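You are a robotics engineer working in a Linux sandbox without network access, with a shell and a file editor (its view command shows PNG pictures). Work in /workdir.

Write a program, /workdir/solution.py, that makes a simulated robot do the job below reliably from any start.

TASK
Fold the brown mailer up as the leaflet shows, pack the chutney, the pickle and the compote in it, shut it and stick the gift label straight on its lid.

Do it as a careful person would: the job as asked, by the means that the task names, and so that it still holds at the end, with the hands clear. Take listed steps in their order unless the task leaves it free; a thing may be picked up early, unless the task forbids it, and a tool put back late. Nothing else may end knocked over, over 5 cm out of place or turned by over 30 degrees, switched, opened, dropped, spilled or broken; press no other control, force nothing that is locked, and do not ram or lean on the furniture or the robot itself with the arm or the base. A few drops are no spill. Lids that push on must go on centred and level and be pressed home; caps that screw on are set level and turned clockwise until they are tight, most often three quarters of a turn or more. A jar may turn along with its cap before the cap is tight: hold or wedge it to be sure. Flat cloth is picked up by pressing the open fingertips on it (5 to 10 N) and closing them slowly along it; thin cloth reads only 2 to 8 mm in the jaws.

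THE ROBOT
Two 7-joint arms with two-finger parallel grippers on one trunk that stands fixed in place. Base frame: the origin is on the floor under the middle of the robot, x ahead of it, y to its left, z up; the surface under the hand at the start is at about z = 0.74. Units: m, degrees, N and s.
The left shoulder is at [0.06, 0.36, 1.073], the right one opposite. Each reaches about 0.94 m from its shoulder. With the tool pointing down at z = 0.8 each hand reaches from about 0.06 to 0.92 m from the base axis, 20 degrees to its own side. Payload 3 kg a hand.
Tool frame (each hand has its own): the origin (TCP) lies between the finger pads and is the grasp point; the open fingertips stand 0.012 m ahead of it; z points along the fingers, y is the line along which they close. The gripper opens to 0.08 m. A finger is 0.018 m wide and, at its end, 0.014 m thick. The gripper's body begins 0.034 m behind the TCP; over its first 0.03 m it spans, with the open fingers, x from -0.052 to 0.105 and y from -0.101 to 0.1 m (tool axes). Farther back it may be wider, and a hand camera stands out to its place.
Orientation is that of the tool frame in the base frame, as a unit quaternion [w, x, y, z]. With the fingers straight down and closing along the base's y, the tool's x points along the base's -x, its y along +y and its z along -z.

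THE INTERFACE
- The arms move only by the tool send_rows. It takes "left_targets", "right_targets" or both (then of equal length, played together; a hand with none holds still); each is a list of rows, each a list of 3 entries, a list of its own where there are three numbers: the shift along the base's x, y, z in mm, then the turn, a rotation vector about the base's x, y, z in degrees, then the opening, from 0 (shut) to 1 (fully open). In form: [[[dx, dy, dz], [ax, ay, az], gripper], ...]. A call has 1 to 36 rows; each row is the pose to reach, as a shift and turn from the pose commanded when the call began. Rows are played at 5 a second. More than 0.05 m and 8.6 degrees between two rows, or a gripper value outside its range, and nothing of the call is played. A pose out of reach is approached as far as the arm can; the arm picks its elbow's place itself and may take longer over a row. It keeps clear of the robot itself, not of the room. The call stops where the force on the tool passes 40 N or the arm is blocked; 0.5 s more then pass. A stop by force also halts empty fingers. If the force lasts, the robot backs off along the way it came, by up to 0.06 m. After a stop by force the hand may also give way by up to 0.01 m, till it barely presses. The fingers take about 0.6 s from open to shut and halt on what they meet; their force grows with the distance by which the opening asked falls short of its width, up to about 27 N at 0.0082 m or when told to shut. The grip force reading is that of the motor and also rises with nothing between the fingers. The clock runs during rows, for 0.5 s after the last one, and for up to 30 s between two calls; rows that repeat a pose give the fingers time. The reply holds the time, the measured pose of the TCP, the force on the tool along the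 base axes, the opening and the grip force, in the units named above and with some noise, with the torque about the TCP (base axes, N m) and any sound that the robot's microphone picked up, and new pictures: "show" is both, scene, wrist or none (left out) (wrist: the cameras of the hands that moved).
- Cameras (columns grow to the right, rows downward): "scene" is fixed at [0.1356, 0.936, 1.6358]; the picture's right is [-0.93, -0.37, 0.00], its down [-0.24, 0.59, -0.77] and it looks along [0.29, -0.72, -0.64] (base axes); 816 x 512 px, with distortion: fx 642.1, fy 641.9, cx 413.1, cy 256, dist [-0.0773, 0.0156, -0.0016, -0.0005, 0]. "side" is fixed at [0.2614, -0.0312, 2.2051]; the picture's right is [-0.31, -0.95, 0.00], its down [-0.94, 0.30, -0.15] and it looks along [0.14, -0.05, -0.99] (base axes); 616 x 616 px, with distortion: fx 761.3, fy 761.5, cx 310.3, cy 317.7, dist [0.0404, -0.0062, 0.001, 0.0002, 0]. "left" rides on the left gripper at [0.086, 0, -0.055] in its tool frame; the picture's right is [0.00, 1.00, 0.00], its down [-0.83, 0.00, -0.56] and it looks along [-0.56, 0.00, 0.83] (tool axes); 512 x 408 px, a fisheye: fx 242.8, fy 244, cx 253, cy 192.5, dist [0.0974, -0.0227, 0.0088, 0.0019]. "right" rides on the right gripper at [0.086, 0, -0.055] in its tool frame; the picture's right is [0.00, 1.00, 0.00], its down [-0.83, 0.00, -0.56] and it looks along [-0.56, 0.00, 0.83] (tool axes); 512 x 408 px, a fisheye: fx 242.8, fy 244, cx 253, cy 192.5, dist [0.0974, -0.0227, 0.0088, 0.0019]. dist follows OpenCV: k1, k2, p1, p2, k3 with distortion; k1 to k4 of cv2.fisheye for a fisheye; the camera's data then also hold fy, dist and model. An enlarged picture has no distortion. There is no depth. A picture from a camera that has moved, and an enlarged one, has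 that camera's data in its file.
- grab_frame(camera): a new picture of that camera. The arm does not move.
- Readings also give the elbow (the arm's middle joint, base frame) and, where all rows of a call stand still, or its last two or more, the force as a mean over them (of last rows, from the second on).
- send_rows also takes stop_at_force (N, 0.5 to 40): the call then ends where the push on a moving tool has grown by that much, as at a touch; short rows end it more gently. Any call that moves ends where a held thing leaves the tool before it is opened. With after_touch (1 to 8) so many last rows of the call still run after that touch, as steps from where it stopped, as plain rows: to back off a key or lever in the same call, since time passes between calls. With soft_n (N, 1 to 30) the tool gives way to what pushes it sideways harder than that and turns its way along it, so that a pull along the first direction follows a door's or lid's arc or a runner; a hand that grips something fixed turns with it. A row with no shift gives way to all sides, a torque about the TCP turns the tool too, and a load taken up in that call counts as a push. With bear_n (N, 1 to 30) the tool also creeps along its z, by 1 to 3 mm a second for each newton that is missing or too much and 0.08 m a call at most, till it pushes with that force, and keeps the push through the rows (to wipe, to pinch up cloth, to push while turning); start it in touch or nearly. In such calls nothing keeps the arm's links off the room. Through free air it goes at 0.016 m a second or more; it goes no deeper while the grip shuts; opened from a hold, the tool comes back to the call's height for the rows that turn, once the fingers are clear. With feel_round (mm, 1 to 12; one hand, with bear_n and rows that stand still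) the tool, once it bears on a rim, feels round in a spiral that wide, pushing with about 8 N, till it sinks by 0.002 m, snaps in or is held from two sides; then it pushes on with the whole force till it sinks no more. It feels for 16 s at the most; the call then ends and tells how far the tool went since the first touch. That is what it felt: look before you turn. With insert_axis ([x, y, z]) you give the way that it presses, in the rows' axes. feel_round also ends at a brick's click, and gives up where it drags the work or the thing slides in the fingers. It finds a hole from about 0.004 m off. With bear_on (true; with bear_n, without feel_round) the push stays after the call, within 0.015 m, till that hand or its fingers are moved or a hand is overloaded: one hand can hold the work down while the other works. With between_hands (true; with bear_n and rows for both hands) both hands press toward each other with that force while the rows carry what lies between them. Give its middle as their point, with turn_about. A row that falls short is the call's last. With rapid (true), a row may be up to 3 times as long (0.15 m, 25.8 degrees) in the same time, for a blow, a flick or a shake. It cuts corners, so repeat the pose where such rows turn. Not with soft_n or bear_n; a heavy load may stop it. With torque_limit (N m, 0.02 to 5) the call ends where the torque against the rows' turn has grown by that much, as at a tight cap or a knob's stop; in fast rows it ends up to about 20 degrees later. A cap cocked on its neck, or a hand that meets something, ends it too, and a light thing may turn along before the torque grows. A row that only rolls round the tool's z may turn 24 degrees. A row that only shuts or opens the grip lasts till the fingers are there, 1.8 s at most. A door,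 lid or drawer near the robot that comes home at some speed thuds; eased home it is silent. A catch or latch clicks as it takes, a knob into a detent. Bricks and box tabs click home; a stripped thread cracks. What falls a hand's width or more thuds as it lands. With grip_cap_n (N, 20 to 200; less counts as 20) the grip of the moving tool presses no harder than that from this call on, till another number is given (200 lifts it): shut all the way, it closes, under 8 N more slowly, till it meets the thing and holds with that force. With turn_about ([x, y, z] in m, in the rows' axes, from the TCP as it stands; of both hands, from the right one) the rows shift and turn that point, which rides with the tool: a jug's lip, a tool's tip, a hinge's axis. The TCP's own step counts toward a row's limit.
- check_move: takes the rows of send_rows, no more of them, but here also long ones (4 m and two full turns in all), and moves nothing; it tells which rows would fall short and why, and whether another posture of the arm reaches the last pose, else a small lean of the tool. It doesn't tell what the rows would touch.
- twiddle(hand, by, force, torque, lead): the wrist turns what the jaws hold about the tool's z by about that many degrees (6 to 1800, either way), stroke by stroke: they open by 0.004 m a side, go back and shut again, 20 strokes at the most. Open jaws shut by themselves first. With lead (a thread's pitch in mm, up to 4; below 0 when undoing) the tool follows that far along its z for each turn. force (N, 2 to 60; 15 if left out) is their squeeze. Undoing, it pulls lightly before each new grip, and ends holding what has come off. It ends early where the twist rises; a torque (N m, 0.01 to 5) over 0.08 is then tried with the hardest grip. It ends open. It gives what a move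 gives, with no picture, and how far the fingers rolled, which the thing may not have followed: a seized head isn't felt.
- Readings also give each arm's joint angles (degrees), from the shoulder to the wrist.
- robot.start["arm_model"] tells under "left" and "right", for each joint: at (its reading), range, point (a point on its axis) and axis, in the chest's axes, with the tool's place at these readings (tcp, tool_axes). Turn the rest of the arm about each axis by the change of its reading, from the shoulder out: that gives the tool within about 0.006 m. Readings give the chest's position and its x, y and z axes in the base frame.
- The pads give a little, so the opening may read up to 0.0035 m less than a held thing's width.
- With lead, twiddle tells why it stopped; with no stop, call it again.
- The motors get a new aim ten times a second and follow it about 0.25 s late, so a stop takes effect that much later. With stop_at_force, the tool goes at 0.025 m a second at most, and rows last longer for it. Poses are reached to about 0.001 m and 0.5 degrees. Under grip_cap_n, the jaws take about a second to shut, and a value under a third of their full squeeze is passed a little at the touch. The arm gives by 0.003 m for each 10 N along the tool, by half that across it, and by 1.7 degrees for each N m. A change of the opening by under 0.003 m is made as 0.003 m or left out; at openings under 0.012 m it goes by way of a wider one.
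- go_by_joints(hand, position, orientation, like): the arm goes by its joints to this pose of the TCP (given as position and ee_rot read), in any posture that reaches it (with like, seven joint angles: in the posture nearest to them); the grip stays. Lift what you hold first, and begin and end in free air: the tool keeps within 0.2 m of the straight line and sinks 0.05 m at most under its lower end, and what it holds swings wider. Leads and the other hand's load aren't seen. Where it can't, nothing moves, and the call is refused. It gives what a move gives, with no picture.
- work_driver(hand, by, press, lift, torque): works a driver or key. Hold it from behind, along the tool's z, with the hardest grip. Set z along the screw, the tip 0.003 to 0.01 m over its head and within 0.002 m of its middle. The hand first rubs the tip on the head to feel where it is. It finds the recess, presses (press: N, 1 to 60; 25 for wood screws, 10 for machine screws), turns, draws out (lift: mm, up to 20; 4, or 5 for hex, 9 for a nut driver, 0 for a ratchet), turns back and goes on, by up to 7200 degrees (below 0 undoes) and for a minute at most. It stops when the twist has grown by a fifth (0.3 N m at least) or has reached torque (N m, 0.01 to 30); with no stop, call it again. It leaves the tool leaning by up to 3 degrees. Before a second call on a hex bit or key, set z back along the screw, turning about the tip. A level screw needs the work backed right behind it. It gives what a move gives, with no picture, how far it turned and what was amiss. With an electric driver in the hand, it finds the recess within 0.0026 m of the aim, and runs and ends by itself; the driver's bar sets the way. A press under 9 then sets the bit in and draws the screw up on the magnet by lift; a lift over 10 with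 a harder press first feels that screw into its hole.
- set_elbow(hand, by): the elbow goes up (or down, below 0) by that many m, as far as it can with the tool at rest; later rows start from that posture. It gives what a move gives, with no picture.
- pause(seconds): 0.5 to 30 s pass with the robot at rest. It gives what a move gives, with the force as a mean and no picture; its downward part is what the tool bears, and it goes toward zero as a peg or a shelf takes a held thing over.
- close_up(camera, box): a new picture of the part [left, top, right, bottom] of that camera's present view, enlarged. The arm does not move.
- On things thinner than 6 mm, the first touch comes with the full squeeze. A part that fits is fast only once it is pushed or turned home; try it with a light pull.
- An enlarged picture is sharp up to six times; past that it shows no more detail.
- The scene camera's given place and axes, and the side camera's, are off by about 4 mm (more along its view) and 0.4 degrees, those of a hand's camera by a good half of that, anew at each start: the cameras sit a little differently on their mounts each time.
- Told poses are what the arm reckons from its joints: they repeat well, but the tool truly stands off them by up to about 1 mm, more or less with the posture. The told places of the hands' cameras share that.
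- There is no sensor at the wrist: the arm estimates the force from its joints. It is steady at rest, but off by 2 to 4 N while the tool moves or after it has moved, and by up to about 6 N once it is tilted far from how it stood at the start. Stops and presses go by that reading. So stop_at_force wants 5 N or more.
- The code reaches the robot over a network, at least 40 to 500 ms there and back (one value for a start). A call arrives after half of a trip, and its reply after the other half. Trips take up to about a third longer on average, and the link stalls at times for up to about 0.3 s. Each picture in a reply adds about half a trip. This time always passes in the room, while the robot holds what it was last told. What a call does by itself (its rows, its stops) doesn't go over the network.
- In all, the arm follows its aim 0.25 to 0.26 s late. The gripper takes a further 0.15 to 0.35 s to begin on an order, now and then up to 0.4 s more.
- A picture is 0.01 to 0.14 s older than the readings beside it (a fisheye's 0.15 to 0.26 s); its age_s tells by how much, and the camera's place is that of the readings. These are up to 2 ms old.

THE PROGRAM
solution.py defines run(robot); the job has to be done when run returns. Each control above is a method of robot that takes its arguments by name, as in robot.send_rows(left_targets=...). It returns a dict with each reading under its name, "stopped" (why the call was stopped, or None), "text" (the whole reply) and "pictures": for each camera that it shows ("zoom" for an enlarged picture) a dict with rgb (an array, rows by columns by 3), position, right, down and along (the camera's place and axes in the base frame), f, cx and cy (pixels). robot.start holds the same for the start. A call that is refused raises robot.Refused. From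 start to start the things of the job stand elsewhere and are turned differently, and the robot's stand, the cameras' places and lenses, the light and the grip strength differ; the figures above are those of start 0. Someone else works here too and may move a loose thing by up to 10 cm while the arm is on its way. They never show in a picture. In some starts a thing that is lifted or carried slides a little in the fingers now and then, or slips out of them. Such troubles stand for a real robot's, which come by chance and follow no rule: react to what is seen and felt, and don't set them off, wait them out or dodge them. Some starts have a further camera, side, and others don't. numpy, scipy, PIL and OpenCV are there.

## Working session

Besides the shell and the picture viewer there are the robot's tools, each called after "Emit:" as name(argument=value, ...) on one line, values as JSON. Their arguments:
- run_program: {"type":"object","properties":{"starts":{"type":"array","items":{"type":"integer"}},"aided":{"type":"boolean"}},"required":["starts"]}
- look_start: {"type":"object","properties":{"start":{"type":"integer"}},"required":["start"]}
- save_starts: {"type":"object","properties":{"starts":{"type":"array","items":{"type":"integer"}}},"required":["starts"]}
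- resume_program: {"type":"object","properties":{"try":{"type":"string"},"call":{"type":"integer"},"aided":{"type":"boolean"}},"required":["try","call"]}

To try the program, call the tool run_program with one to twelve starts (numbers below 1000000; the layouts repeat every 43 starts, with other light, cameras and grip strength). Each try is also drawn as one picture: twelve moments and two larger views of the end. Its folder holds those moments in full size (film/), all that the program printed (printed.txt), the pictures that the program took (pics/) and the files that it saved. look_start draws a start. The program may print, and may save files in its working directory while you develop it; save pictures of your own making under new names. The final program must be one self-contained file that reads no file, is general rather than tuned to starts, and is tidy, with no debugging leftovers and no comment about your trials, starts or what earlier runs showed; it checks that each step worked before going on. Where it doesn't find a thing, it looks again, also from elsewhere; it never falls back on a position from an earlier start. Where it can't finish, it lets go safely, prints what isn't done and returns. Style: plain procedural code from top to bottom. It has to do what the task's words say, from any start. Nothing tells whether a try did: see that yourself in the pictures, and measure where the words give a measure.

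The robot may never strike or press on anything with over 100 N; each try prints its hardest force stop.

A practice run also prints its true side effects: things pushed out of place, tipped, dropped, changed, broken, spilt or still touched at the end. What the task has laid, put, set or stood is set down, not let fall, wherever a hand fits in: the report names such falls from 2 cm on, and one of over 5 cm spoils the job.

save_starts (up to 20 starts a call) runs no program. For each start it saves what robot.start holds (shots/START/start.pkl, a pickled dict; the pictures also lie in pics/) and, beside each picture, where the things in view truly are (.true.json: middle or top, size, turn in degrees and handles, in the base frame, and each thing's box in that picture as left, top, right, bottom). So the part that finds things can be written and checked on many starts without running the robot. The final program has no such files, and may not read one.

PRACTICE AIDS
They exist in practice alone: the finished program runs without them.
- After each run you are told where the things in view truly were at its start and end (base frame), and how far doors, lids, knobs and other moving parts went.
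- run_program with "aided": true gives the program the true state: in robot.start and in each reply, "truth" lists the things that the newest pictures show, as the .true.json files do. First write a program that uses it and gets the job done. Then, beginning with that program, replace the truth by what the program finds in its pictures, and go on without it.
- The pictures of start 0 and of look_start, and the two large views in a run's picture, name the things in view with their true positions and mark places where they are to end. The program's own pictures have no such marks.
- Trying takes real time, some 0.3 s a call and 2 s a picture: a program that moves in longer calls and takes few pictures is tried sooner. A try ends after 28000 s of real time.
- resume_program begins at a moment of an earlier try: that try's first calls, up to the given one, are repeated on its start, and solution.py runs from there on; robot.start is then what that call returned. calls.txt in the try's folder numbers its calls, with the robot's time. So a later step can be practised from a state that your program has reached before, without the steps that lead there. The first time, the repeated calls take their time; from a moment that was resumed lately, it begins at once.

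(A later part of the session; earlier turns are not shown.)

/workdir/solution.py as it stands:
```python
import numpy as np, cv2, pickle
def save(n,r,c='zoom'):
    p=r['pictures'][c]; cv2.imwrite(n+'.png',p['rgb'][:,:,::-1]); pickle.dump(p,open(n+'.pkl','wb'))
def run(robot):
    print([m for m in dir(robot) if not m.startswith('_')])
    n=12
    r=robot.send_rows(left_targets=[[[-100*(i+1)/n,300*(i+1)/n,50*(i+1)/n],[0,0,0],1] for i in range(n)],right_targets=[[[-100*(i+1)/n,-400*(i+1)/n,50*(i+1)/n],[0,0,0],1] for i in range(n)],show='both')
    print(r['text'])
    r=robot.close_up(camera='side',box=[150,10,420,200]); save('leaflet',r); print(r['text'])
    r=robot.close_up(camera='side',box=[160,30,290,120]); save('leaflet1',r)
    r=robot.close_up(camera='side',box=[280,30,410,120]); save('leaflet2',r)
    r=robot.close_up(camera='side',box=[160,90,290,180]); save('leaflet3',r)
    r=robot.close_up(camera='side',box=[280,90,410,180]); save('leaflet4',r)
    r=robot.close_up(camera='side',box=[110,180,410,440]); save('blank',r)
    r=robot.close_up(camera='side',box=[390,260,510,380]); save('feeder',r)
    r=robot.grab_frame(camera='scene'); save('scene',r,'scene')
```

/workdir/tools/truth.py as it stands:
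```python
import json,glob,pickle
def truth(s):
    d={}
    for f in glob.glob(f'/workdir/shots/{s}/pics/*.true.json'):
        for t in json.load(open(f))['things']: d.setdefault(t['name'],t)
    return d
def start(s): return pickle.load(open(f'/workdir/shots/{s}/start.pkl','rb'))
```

View /workdir/view/leaf.png

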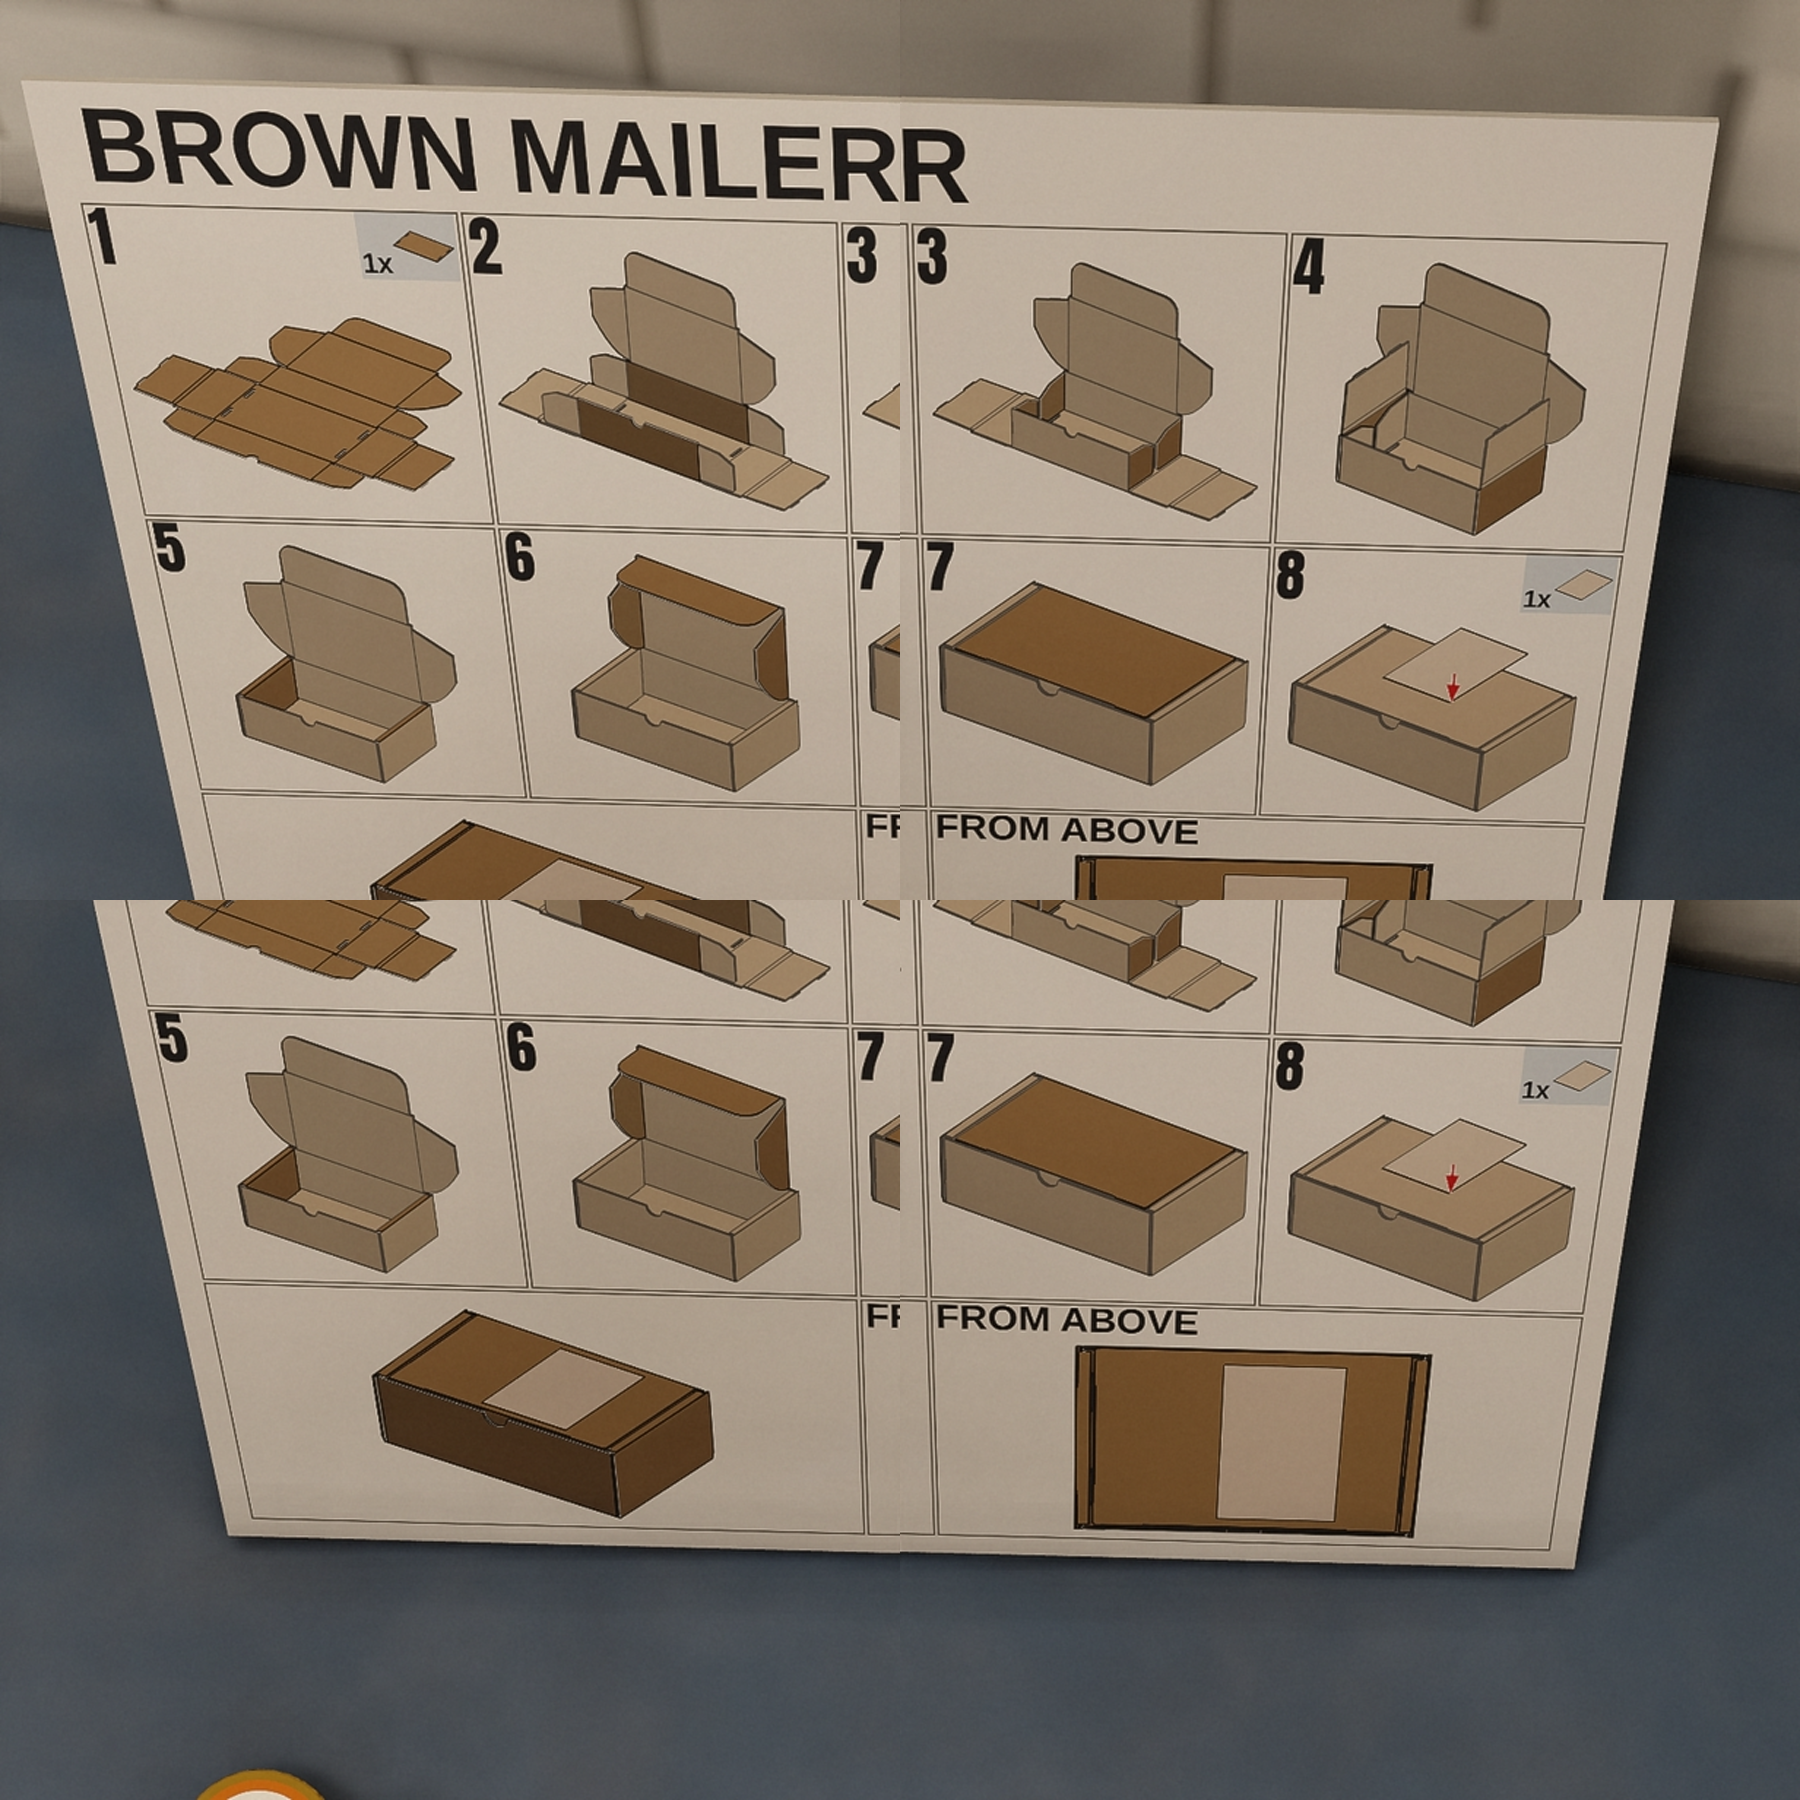

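View /workdir/view/bf.png

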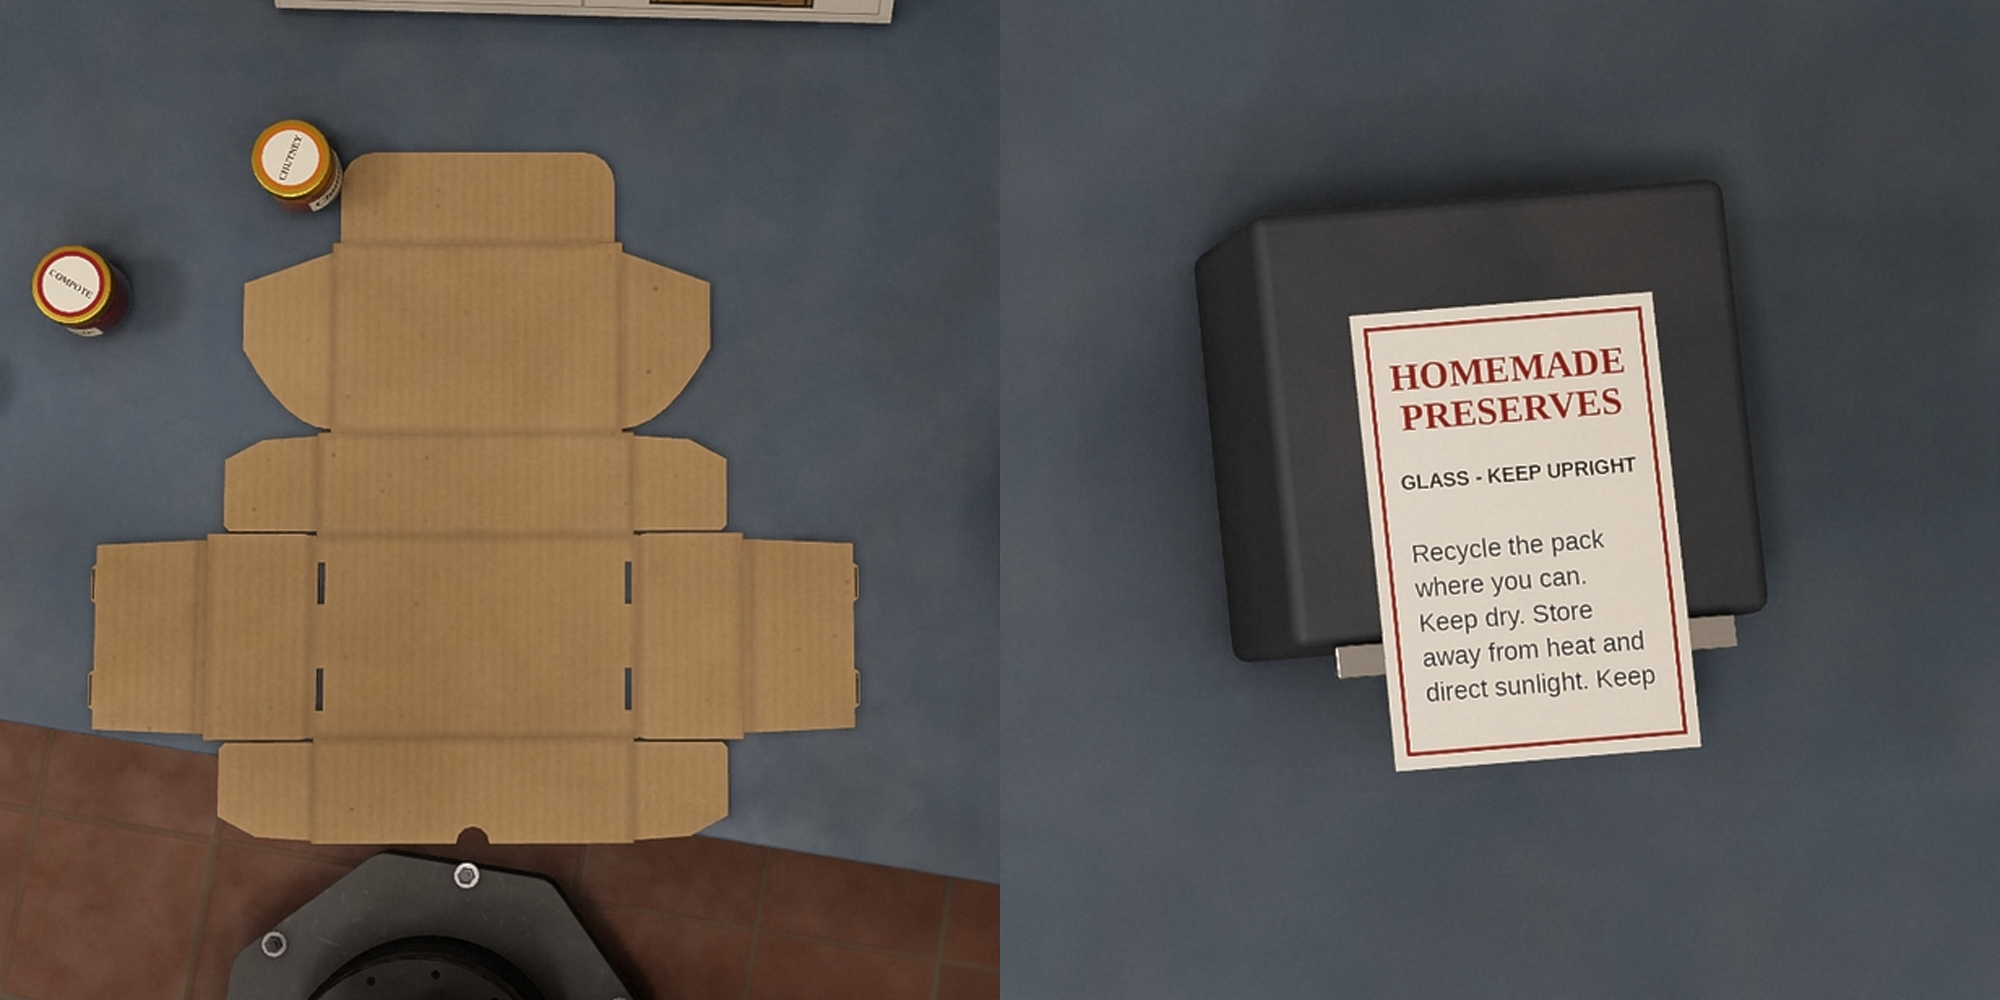

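View /workdir/runs/004_start12/film.png

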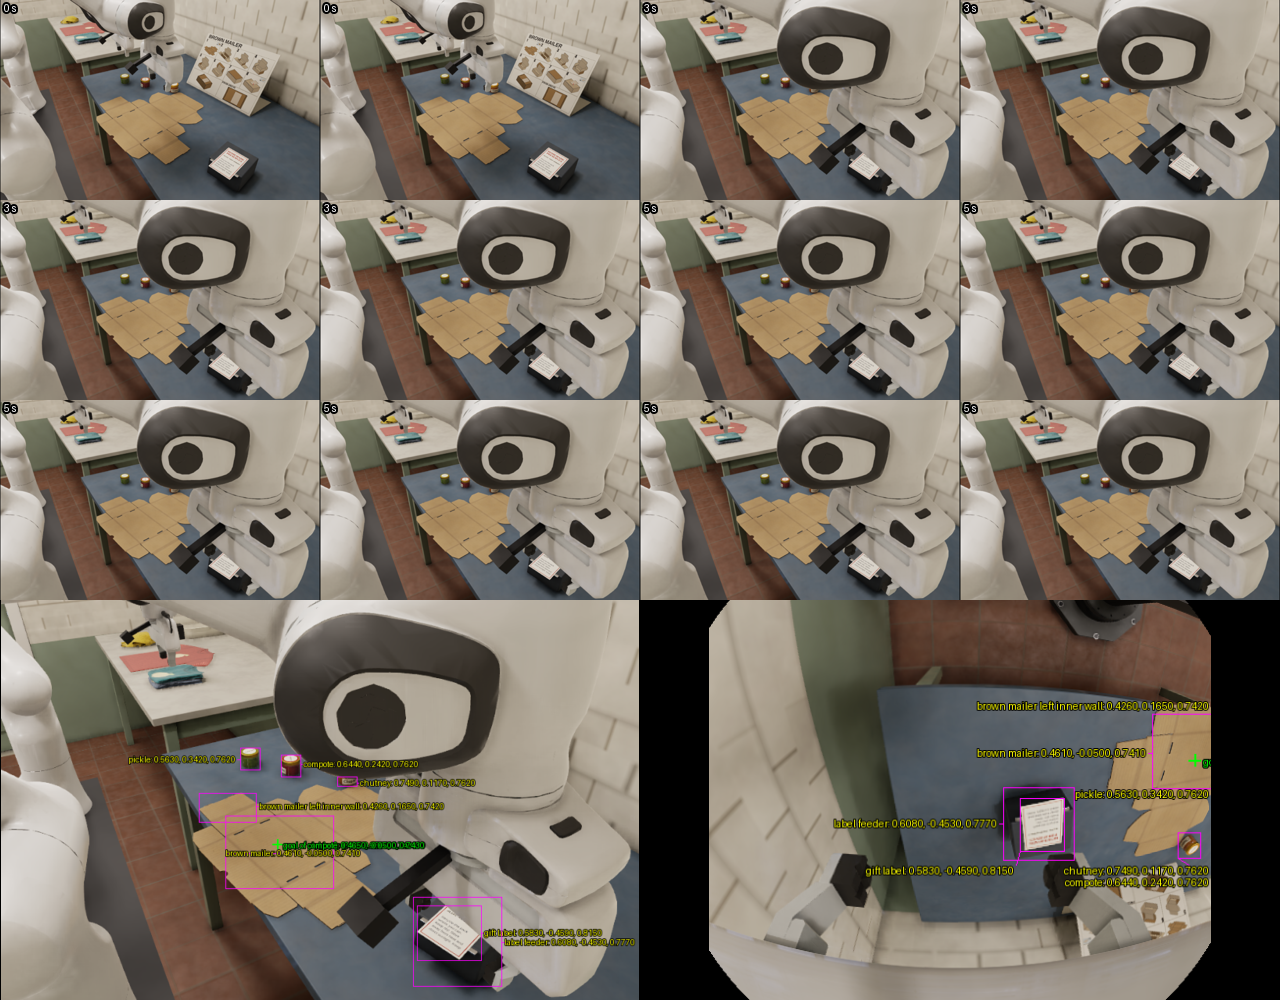

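```bash
cd /workdir; cat > tools/cam.py <<'E'
import numpy as np, cv2
def project(cam, pts):
    pts=np.asarray(pts,float); d=pts-np.asarray(cam['position'])
    x=d@np.asarray(cam['right']); y=d@np.asarray(cam['down']); z=d@np.asarray(cam['along'])
    k=cam.get('dist'); fy=cam.get('fy',cam['f'])
    if cam.get('model')=='fisheye':
        r=np.hypot(x,y); t=np.arctan2(r,z); t2=t*t
        s=t*(1+t2*(k[0]+t2*(k[1]+t2*(k[2]+t2*k[3]))))/np.maximum(r,1e-9)
        u,v=x*s,y*s
    else:
        u,v=x/z,y/z
        if k is not None:
            r2=u*u+v*v; g=1+r2*(k[0]+r2*(k[1]+r2*k[4]))
            u,v=u*g+2*k[2]*u*v+k[3]*(r2+2*u*u), v*g+k[2]*(r2+2*v*v)+2*k[3]*u*v
    return np.stack([cam['cx']+cam['f']*u, cam['cy']+fy*v],-1)
def ortho(cam, c, yaw, xr, yr, z, res):
    xs=np.arange(xr[1],xr[0],-res); ys=np.arange(yr[1],yr[0],-res)
    X,Y=np.meshgrid(xs,ys,indexing='ij'); a=np.radians(yaw)
    P=np.stack([c[0]+X*np.cos(a)-Y*np.sin(a), c[1]+X*np.sin(a)+Y*np.cos(a), np.full_like(X,z)],-1)
    uv=project(cam,P).astype(np.float32)
    return cv2.remap(cam['rgb'],uv[...,0],uv[...,1],cv2.INTER_CUBIC)
E
python3 - <<'E'
import sys; sys.path.insert(0,'tools')
from cam import *; from truth import *
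import pickle
p=pickle.load(open('runs/004_start12/blank.pkl','rb')); print({k:v for k,v in p.items() if k!='rgb'})
res=0.0005
im=ortho(p,[0.461,-0.05],9.3,(-0.16,0.35),(-0.28,0.28),0.743,res).astype(int)
m=((im[...,0]-im[...,2])>35)&(im[...,1]>95)
m=m.astype(np.uint8)
cs,h=cv2.findContours(m,cv2.RETR_CCOMP,cv2.CHAIN_APPROX_NONE)
for c in cs:
    if cv2.contourArea(c)>100:
        a=cv2.approxPolyDP(c,2.0,True)[:,0]
        print(cv2.contourArea(c),[(round(350-v*0.5,1),round(280-u*0.5,1)) for u,v in a.tolist()])
ims=[]
for s in range(0,43):
    st=start(s); d=truth(s); m=d['brown mailer']
    im=ortho(st['pictures']['side'],m['centre'],m['yaw']+90,(-0.25,0.65),(-0.45,0.45),0.743,0.0036)[:250,:250,::-1].copy()
    cv2.putText(im,str(s),(5,25),0,0.7,(0,255,255),2); ims.append(im)
ims+= [ims[0]*0]*5
cv2.imwrite('view/ortho_all.png',np.vstack([np.hstack(ims[i*8:i*8+8]) for i in range(6)]))
print([ (s,truth(s).get('leaflet')) for s in range(43) if 'leaflet' in truth(s)][:5])
E
```

```text
{'position': array([ 0.4525, -0.1765,  1.8509]), 'right': array([ 0.1583, -0.9874,  0.    ]), 'down': array([-0.9832, -0.1576, -0.0917]), 'along': array([ 0.0906,  0.0145, -0.9958]), 'f': 1031.2, 'cx': 410.6, 'cy': 323.9, 'age_s': 0.031}
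364.0 [(258.0, 276.5), (257.5, 280.0), (256.0, 280.0), (256.0, 270.5), (254.5, 270.5), (255.0, 268.5), (248.0, 261.0), (232.5, 259.5), (223.5, 266.5), (220.0, 278.0), (221.5, 280.0), (219.0, 279.0), (220.0, 271.5), (225.0, 263.5), (231.0, 259.5), (238.5, 258.0), (244.0, 258.5), (250.0, 261.5), (255.5, 267.5)]
1036.5 [(264.0, 280.0), (262.0, 280.0), (261.5, 271.5), (258.0, 264.0), (252.0, 258.0), (243.5, 254.5), (234.0, 254.5), (223.5, 260.0), (217.5, 268.0), (215.5, 275.5), (216.0, 280.0), (212.0, 280.0), (212.0, 272.0), (217.0, 261.5), (224.5, 254.5), (234.0, 251.0), (244.5, 251.5), (258.0, 259.5), (264.0, 271.0)]
261.0 [(309.5, 97.0), (304.5, 98.5), (295.5, 105.5), (296.0, 107.0), (299.0, 107.0), (304.5, 101.5), (311.5, 100.0), (302.5, 104.5), (296.0, 111.5), (293.5, 117.5), (291.0, 116.5), (290.0, 114.0), (291.5, 112.0), (292.5, 113.5), (294.5, 112.5), (292.5, 109.5), (297.0, 103.0), (303.0, 98.5)]
623038.0 [(326.5, 82.0), (324.5, 85.0), (325.5, 80.5), (321.5, 77.5), (318.0, 80.0), (313.5, 80.0), (313.0, 84.5), (311.0, 83.0), (306.5, 85.5), (305.0, 84.0), (304.0, 85.5), (306.0, 87.0), (297.0, 88.0), (295.0, 91.5), (297.0, 92.5), (295.0, 93.0), (297.5, 94.5), (296.0, 95.5), (266.5, 95.5), (265.5, 100.5), (259.5, 100.5), (238.0, 160.0), (195.0, 160.5), (188.0, 157.0), (165.0, 141.5), (153.0, 130.5), (145.5, 120.5), (141.0, 111.0), (140.0, 101.0), (137.5, 100.0), (136.5, 108.5), (134.0, 109.5), (132.0, 145.5), (119.5, 169.5), (117.0, 171.0), (76.0, 171.0), (71.5, 167.5), (71.5, 109.0), (67.5, 108.5), (67.0, 112.0), (69.0, 118.0), (69.0, 180.5), (64.0, 182.0), (64.0, 212.5), (61.5, 254.0), (49.5, 254.5), (47.0, 257.0), (46.0, 255.5), (41.0, 255.0), (26.5, 255.5), (25.5, 257.0), (22.5, 254.5), (-20.5, 254.5), (-22.5, 257.0), (-24.0, 255.5), (-43.0, 255.5), (-44.5, 257.0),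 (-48.0, 254.5), (-58.0, 254.5), (-60.0, 242.0), (-62.0, 182.5), (-66.5, 180.0), (-66.5, 119.0), (-64.5, 109.5), (-70.0, 109.0), (-69.0, 167.5), (-72.0, 170.5), (-116.0, 171.0), (-129.5, 146.5), (-131.5, 111.0), (-134.0, 108.5), (-134.0, 15.5), (-129.0, 14.0), (-124.0, 9.0), (-123.0, 5.5), (-124.5, -1.5), (-129.0, -6.0), (-134.5, -8.0), (-134.0, -100.0), (-131.5, -101.5), (-129.5, -138.5), (-116.0, -162.5), (-72.5, -162.5), (-69.0, -159.0), (-69.0, -101.5), (-66.5, -100.5), (-65.0, -105.0), (-66.5, -108.5), (-67.0, -172.0), (-62.5, -174.0), (-59.5, -245.5), (-47.5, -246.5), (-45.0, -249.0), (-44.0, -247.5), (-25.5, -247.0), (-23.0, -249.0), (-21.0, -246.5), (22.5, -246.5), (25.0, -249.0), (26.5, -247.5), (45.5, -247.5), (47.0, -249.0), (49.0, -246.5), (60.5, -246.5), (62.5, -226.5), (64.0, -174.0), (68.5, -173.0), (68.5, -109.5), (67.0, -105.5), (68.5, -100.5), (71.0, -101.5), (71.5, -160.0), (75.0, -163.0), (118.0, -163.0), (131.5, -138.5), (133.5, -102.5), (136.5, -100.5), (136.5, -93.0), (139.5, -94.0), (140.5, -101.5), (145.0, -112.5), (152.0, -122.0), (165.5, -134.5), (193.0, -152.5), (237.5, -152.5), (258.5, -94.5), (265.0, -93.5), (266.0, -88.0), (308.0, -88.5), (314.5, -87.0), (322.5, -81.5), (326.5, -75.5), (328.0, -69.0), (328.5, 71.5)]
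601.5 [(-20.0, -96.0), (-21.0, -100.5), (-48.5, -99.5), (-47.0, -95.0)]
633.5 [(-19.5, 107.5), (-20.0, 103.0), (-48.5, 104.0), (-48.5, 107.5), (-47.0, 109.0)]
567.5 [(50.5, -96.5), (50.5, -99.5), (49.0, -100.5), (21.5, -99.5), (22.5, -95.0)]
628.0 [(50.5, 108.0), (50.0, 103.0), (22.0, 103.5), (22.5, 108.5)]
8552.0 [(350.0, 138.0), (345.0, 148.0), (337.5, 154.0), (327.5, 157.0), (318.5, 156.5), (309.5, 152.5), (302.5, 145.0), (298.5, 135.5), (298.5, 126.0), (303.0, 116.0), (310.5, 109.0), (322.0, 105.0), (331.5, 105.5), (340.5, 109.5), (347.5, 117.5), (350.0, 123.0)]
3710.0 [(343.0, 132.0), (342.0, 125.5), (338.5, 120.0), (334.0, 116.0), (326.0, 113.5), (315.0, 117.0), (309.0, 124.5), (308.0, 128.5), (308.5, 137.0), (311.5, 142.0), (318.5, 147.0), (322.5, 148.0), (322.5, 146.0), (323.5, 148.0), (326.0, 148.5), (336.0, 145.0), (341.0, 139.0)]
[(9, {'name': 'leaflet', 'centre': [0.892, -0.126, 0.873], 'size': [0.42, 0.193, 0.265], 'yaw': -94.0, 'tilt': 0, 'foot_top_z': [0.74, 1.005], 'box': [399, 123, 631, 387]}), (20, {'name': 'leaflet', 'centre': [0.883, 0.132, 0.873], 'size': [0.42, 0.193, 0.265], 'yaw': -81.0, 'tilt': 0, 'foot_top_z': [0.74, 1.005], 'box': [41, 68, 257, 293]}), (25, {'name': 'leaflet', 'centre': [0.937, -0.203, 0.873], 'size': [0.42, 0.193, 0.265], 'yaw': -86.0, 'tilt': 0, 'foot_top_z': [0.74, 1.005], 'box': [255, 464, 505, 640]}), (37, {'name': 'leaflet', 'centre': [0.919, -0.023, 0.873], 'size': [0.42, 0.193, 0.265], 'yaw': -90.0, 'tilt': 0, 'foot_top_z': [0.74, 1.005], 'box': [143, 53, 340, 219]}), (39, {'name': 'leaflet', 'centre': [0.874, 0.004, 0.873], 'size': [0.42, 0.193, 0.265], 'yaw': -91.0, 'tilt': 0, 'foot_top_z': [0.74, 1.005], 'box': [200, 39, 418, 198]})]
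```

View /workdir/view/ortho_all.png

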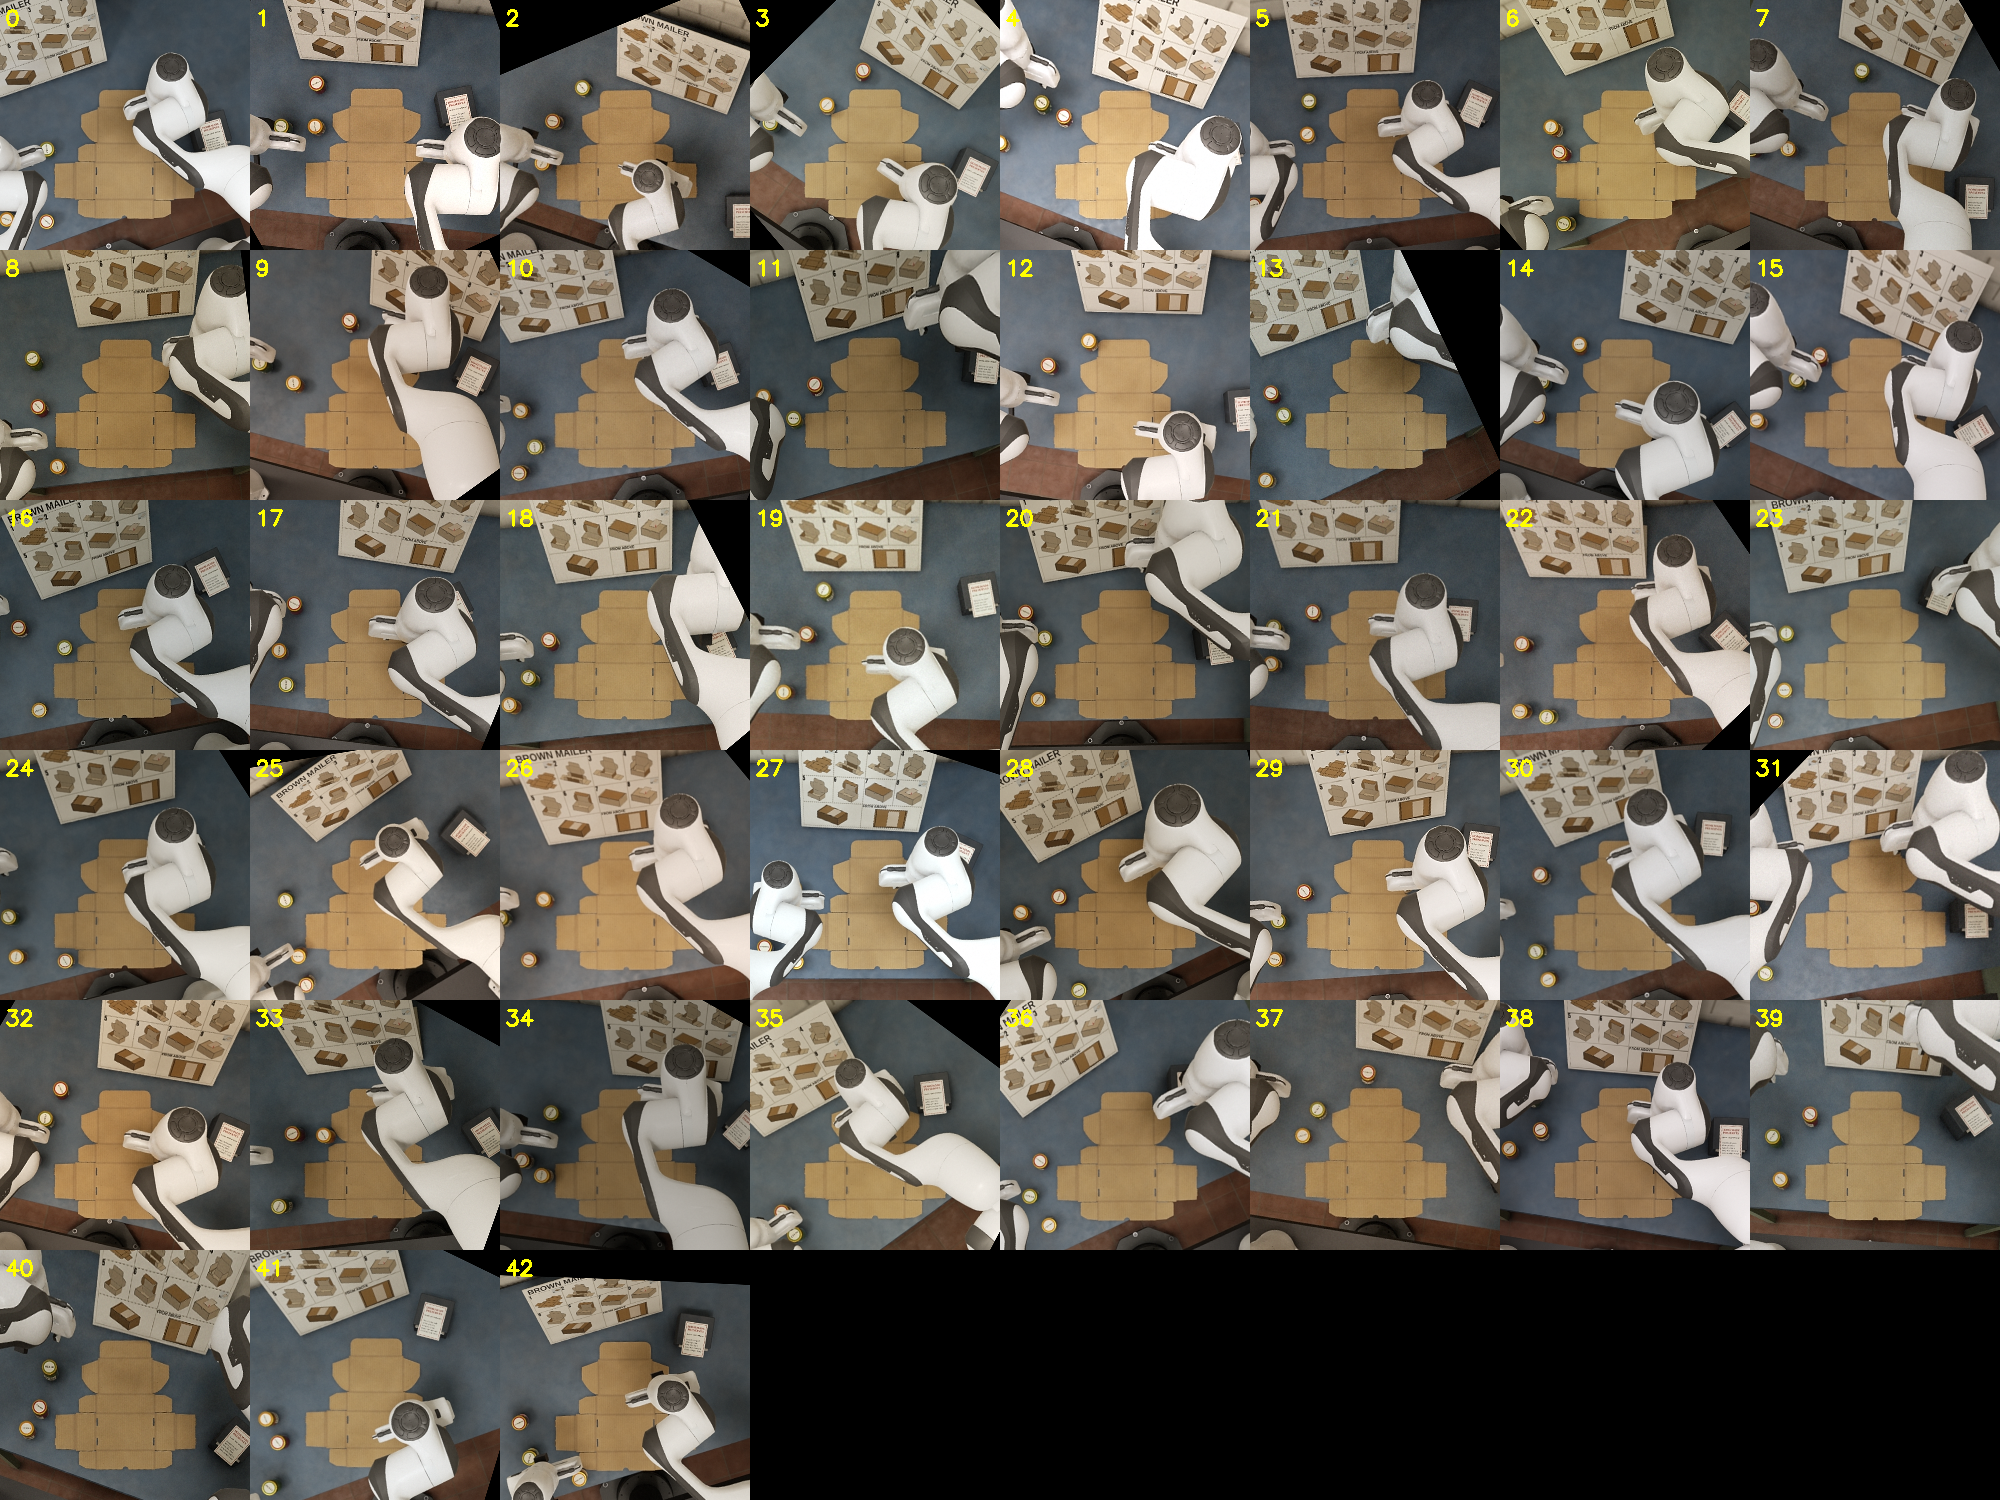

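```bash
cd /workdir; mkdir -p dev
cat > dev/lib.py <<'E'
import numpy as np, cv2, pickle, json
from scipy.spatial.transform import Rotation as Rot, Slerp
np.set_printoptions(precision=1, suppress=True, linewidth=200)
S = {}
DOWN = np.diag([-1.0, 1.0, -1.0])
def rv(v): return Rot.from_rotvec(np.radians(v)).as_matrix()
def rx(a): return rv([a,0,0])
def ry(a): return rv([0,a,0])
def rz(a): return rv([0,0,a])
def sind(a): return np.sin(np.radians(a))
def cosd(a): return np.cos(np.radians(a))
def V(*a): return np.array(a,float)
def measured(h):
    r=S['last']; q=r[h+'_ee_rot']
    return np.array(r[h+'_position'])*1000, Rot.from_quat([q[1],q[2],q[3],q[0]]).as_matrix()
def sync(h):
    p,R=measured(h); S[h]=(p,R,S[h][2])
def init(robot):
    S['robot']=robot; S['last']=robot.start; S['n']=0
    for h in ('left','right'):
        p,R=measured(h); S[h]=(p,R,robot.start[h+'_opening']*1000)
def call(name,**k):
    r=getattr(S['robot'],name)(**k)
    if 'left_position' in r: S['last']=r
    if 'truth' in r: S['truth']=r['truth']
    return r
def steps(a,b,v,w):
    return max(np.linalg.norm(b[0]-a[0])/(v*0.2), np.degrees(Rot.from_matrix(b[1]@a[1].T).magnitude())/(w*0.2),1e-3)
def blend(a,b,t):
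    d=Rot.from_matrix(b[1]@a[1].T).as_rotvec()
    return a[0]+(b[0]-a[0])*t, Rot.from_rotvec(d*t).as_matrix()@a[1], a[2]+(b[2]-a[2])*t
def move(left=None,right=None,v=150,w=40,hold=0,free=True,**opt):
    """paths are lists of world poses (p mm, R, opening mm); equally long lists are played in step"""
    paths={h:(p if isinstance(p,list) else [p]) for h,p in (('left',left),('right',right)) if p is not None}
    n=max(len(p) for p in paths.values())
    paths={h:[S[h]]+p+[p[-1]]*(n-len(p)) for h,p in paths.items()}
    rows={h:[] for h in paths}
    for i in range(n):
        m=int(np.ceil(max(steps(p[i],p[i+1],v,w) for p in paths.values())))
        for h,p in paths.items(): rows[h]+=[blend(p[i],p[i+1],(j+1)/m) for j in range(m)]
    for h in rows: rows[h]+=[rows[h][-1]]*hold
    N=len(rows[h])
    for i in range(0,N,36):
        k={}
        for h in rows:
            p0,R0,_=S[h]
            k[h+'_targets']=[[(p-p0).round(3).tolist(),np.degrees(Rot.from_matrix(R@R0.T).as_rotvec()).round(3).tolist(),float(np.clip(g/80,0,1))] for p,R,g in rows[h][i:i+36]]
        r=call('send_rows',**k,**opt)
        for h in rows: S[h]=rows[h][i:i+36][-1]
        if r['stopped']:
            print('  STOP',r['stopped'])
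            for h in rows: sync(h)
            return r
    for h in rows:
        e=measured(h)[0]-S[h][0]
        if np.linalg.norm(e)>3 and 'bear_n' not in opt: print('  off',h,e, [l for l in r['text'].split('\n') if ':' not in l or 'short' in l])
        if free or 'bear_n' in opt: sync(h)
    return r
def setbox(c,yaw): S['c']=V(c[0],c[1],740); S['yaw']=yaw; S['B']=rz(yaw)
def W(p,R=None,g=0,tip=(0,0,12)):
    """pose whose tool point `tip` is at box-frame point p"""
    R=S['B']@(DOWN if R is None else R)
    return S['c']+S['B']@np.array(p,float)-R@np.array(tip,float), R, g
def where(h,tip=(0,0,12)):
    p,R=measured(h); return S['B'].T@(p+R@np.array(tip,float)-S['c'])
def force(h): return S['B'].T@np.array(S['last'][h+'_contact_force'])
def things():
    t=S['truth']; t=t['things'] if isinstance(t,dict) else t
    return {x['name']:x for x in t}
def boxtruth():
    m=things()['brown mailer']
    setbox(np.array(m['centre'])*1000,m['yaw']+90)
def short(n): return ''.join(w[0] if w not in('wing','wall') else w[:2] for w in n.split()[2:])
def report(tag,cams=('side','scene'),save=True):
    d={}
    for c in cams:
        r=call('grab_frame',camera=c); d.update(things())
        if save: cv2.imwrite(f"v{S['n']:02d}_{tag}_{c}.png",r['pictures'][c]['rgb'][:,:,::-1])
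    S['n']+=1; S['seen']=d
    m=d.get('brown mailer',{})
    if m: m=((S['B'].T@(np.array(m['centre'])*1000-S['c'])).round(0).tolist(),round(m['yaw']+90-S['yaw']),m['tilt'])
    print(tag,'t=%.0f'%S['last']['time_s'],m,' '.join(f"{short(n)}={t['now']:.0f}" for n,t in sorted(d.items()) if 'now' in t and abs(t['now'])>0.5),'| L',where('left'),force('left'),'R',where('right'),force('right'))
def zoom(tag,cam,p,half=150):
    """enlarged picture round a box-frame point"""
    c=S.setdefault('cams',{}).get(cam)
    if c is None or cam in ('left','right'): c=S['cams'][cam]=call('grab_frame',camera=cam)['pictures'][cam]
    d=(S['c']+S['B']@np.array(p,float))/1000-c['position']; z=d@c['along']
    u=c['cx']+c['f']*(d@c['right'])/z; v=c['cy']+c['f']*(d@c['down'])/z; s=half/1000*c['f']/z; H,Wd=c['rgb'].shape[:2]
    r=call('close_up',camera=cam,box=[int(max(0,u-s)),int(max(0,v-s)),int(min(Wd,u+s)),int(min(H,v+s))])
    cv2.imwrite(f"z{S['n']:02d}_{tag}_{cam}.png",r['pictures']['zoom']['rgb'][:,:,::-1]); S['n']+=1
def press(h,n):
    r=move(**{h:S[h]},hold=8,bear_n=n,bear_on=True); return r
E
cat > mk.sh <<'E'
#!/bin/bash
cd /workdir; cat dev/lib.py dev/$1.py > solution.py; python3 -m py_compile solution.py
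E
chmod +x mk.sh
cat > tools/mont.py <<'E'
import sys,cv2,glob,numpy as np,os
# mont.py out cols width patterns...
out,cols,w=sys.argv[1],int(sys.argv[2]),int(sys.argv[3]); fs=[]
for p in sys.argv[4:]: fs+=sorted(glob.glob(p))
ims=[]
for f in fs:
    im=cv2.imread(f); s=w/im.shape[1]; im=cv2.resize(im,(w,int(im.shape[0]*s)),interpolation=cv2.INTER_AREA if s<1 else cv2.INTER_CUBIC)
    cv2.putText(im,os.path.basename(f)[:-4],(4,16),0,0.55,(0,255,255),1); ims.append(im)
rows=[]
for i in range(0,len(ims),cols):
    r=ims[i:i+cols]; h=max(x.shape[0] for x in r)
    r=[np.pad(x,((0,h-x.shape[0]),(0,0),(0,0))) for x in r]+[np.zeros((h,w,3),np.uint8)]*(cols-len(r)); rows.append(np.hstack(r))
cv2.imwrite('/workdir/view/'+out+'.png',np.vstack(rows))
E
cat > dev/e01.py <<'E'
def run(robot):
    init(robot); S['truth']=robot.start['truth']; print(type(S['truth']), str(S['truth'])[:300]); boxtruth()
    RL=rz(-90)@DOWN; RR=rz(90)@DOWN
    move(left=W((0,80,120),RL),right=W((0,-275,120),RR))
    move(left=W((0,80,8),RL),right=W((0,-275,10),RR))
    r=press('left',12); print(r['text'])
    zoom('hand','scene',(0,-275,60),130)
    zoom('hand','left',(0,-275,40),200)
    r=move(right=W((0,-275,-5),RR),stop_at_force=6,v=10); print(r['text']); z0=where('right')[2]
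    print('table',where('right'),force('right'))
    tip=(-9,0,12)
    move(right=W((0,-262,z0+1.5),RR,tip=tip)); print(where('right',tip),force('right'))
    r=move(right=W((0,-240,z0+1.5),RR,tip=tip),stop_at_force=5,v=10,free=False); y0=where('right',tip)[1]; print(where('right',tip),force('right'))
    report('touch')
    L=-y0-108.5
    for a0,a1 in ((0,10),(10,30),(30,60)):
        r=move(right=[W((0,-108.5-(L-0.03*a)*cosd(a),z0+1.5+(L-0.03*a)*sind(a)),RR,tip=tip) for a in np.arange(a0+2,a1+1,2)],free=False)
        report('a%d'%a1); zoom('a%d'%a1,'scene',(0,-180,60),170)
    move(right=W((0,-290,140),RR)); report('back')
    call('pause',seconds=5); report('later')
E
./mk.sh e01
```

```text
(no output)
```

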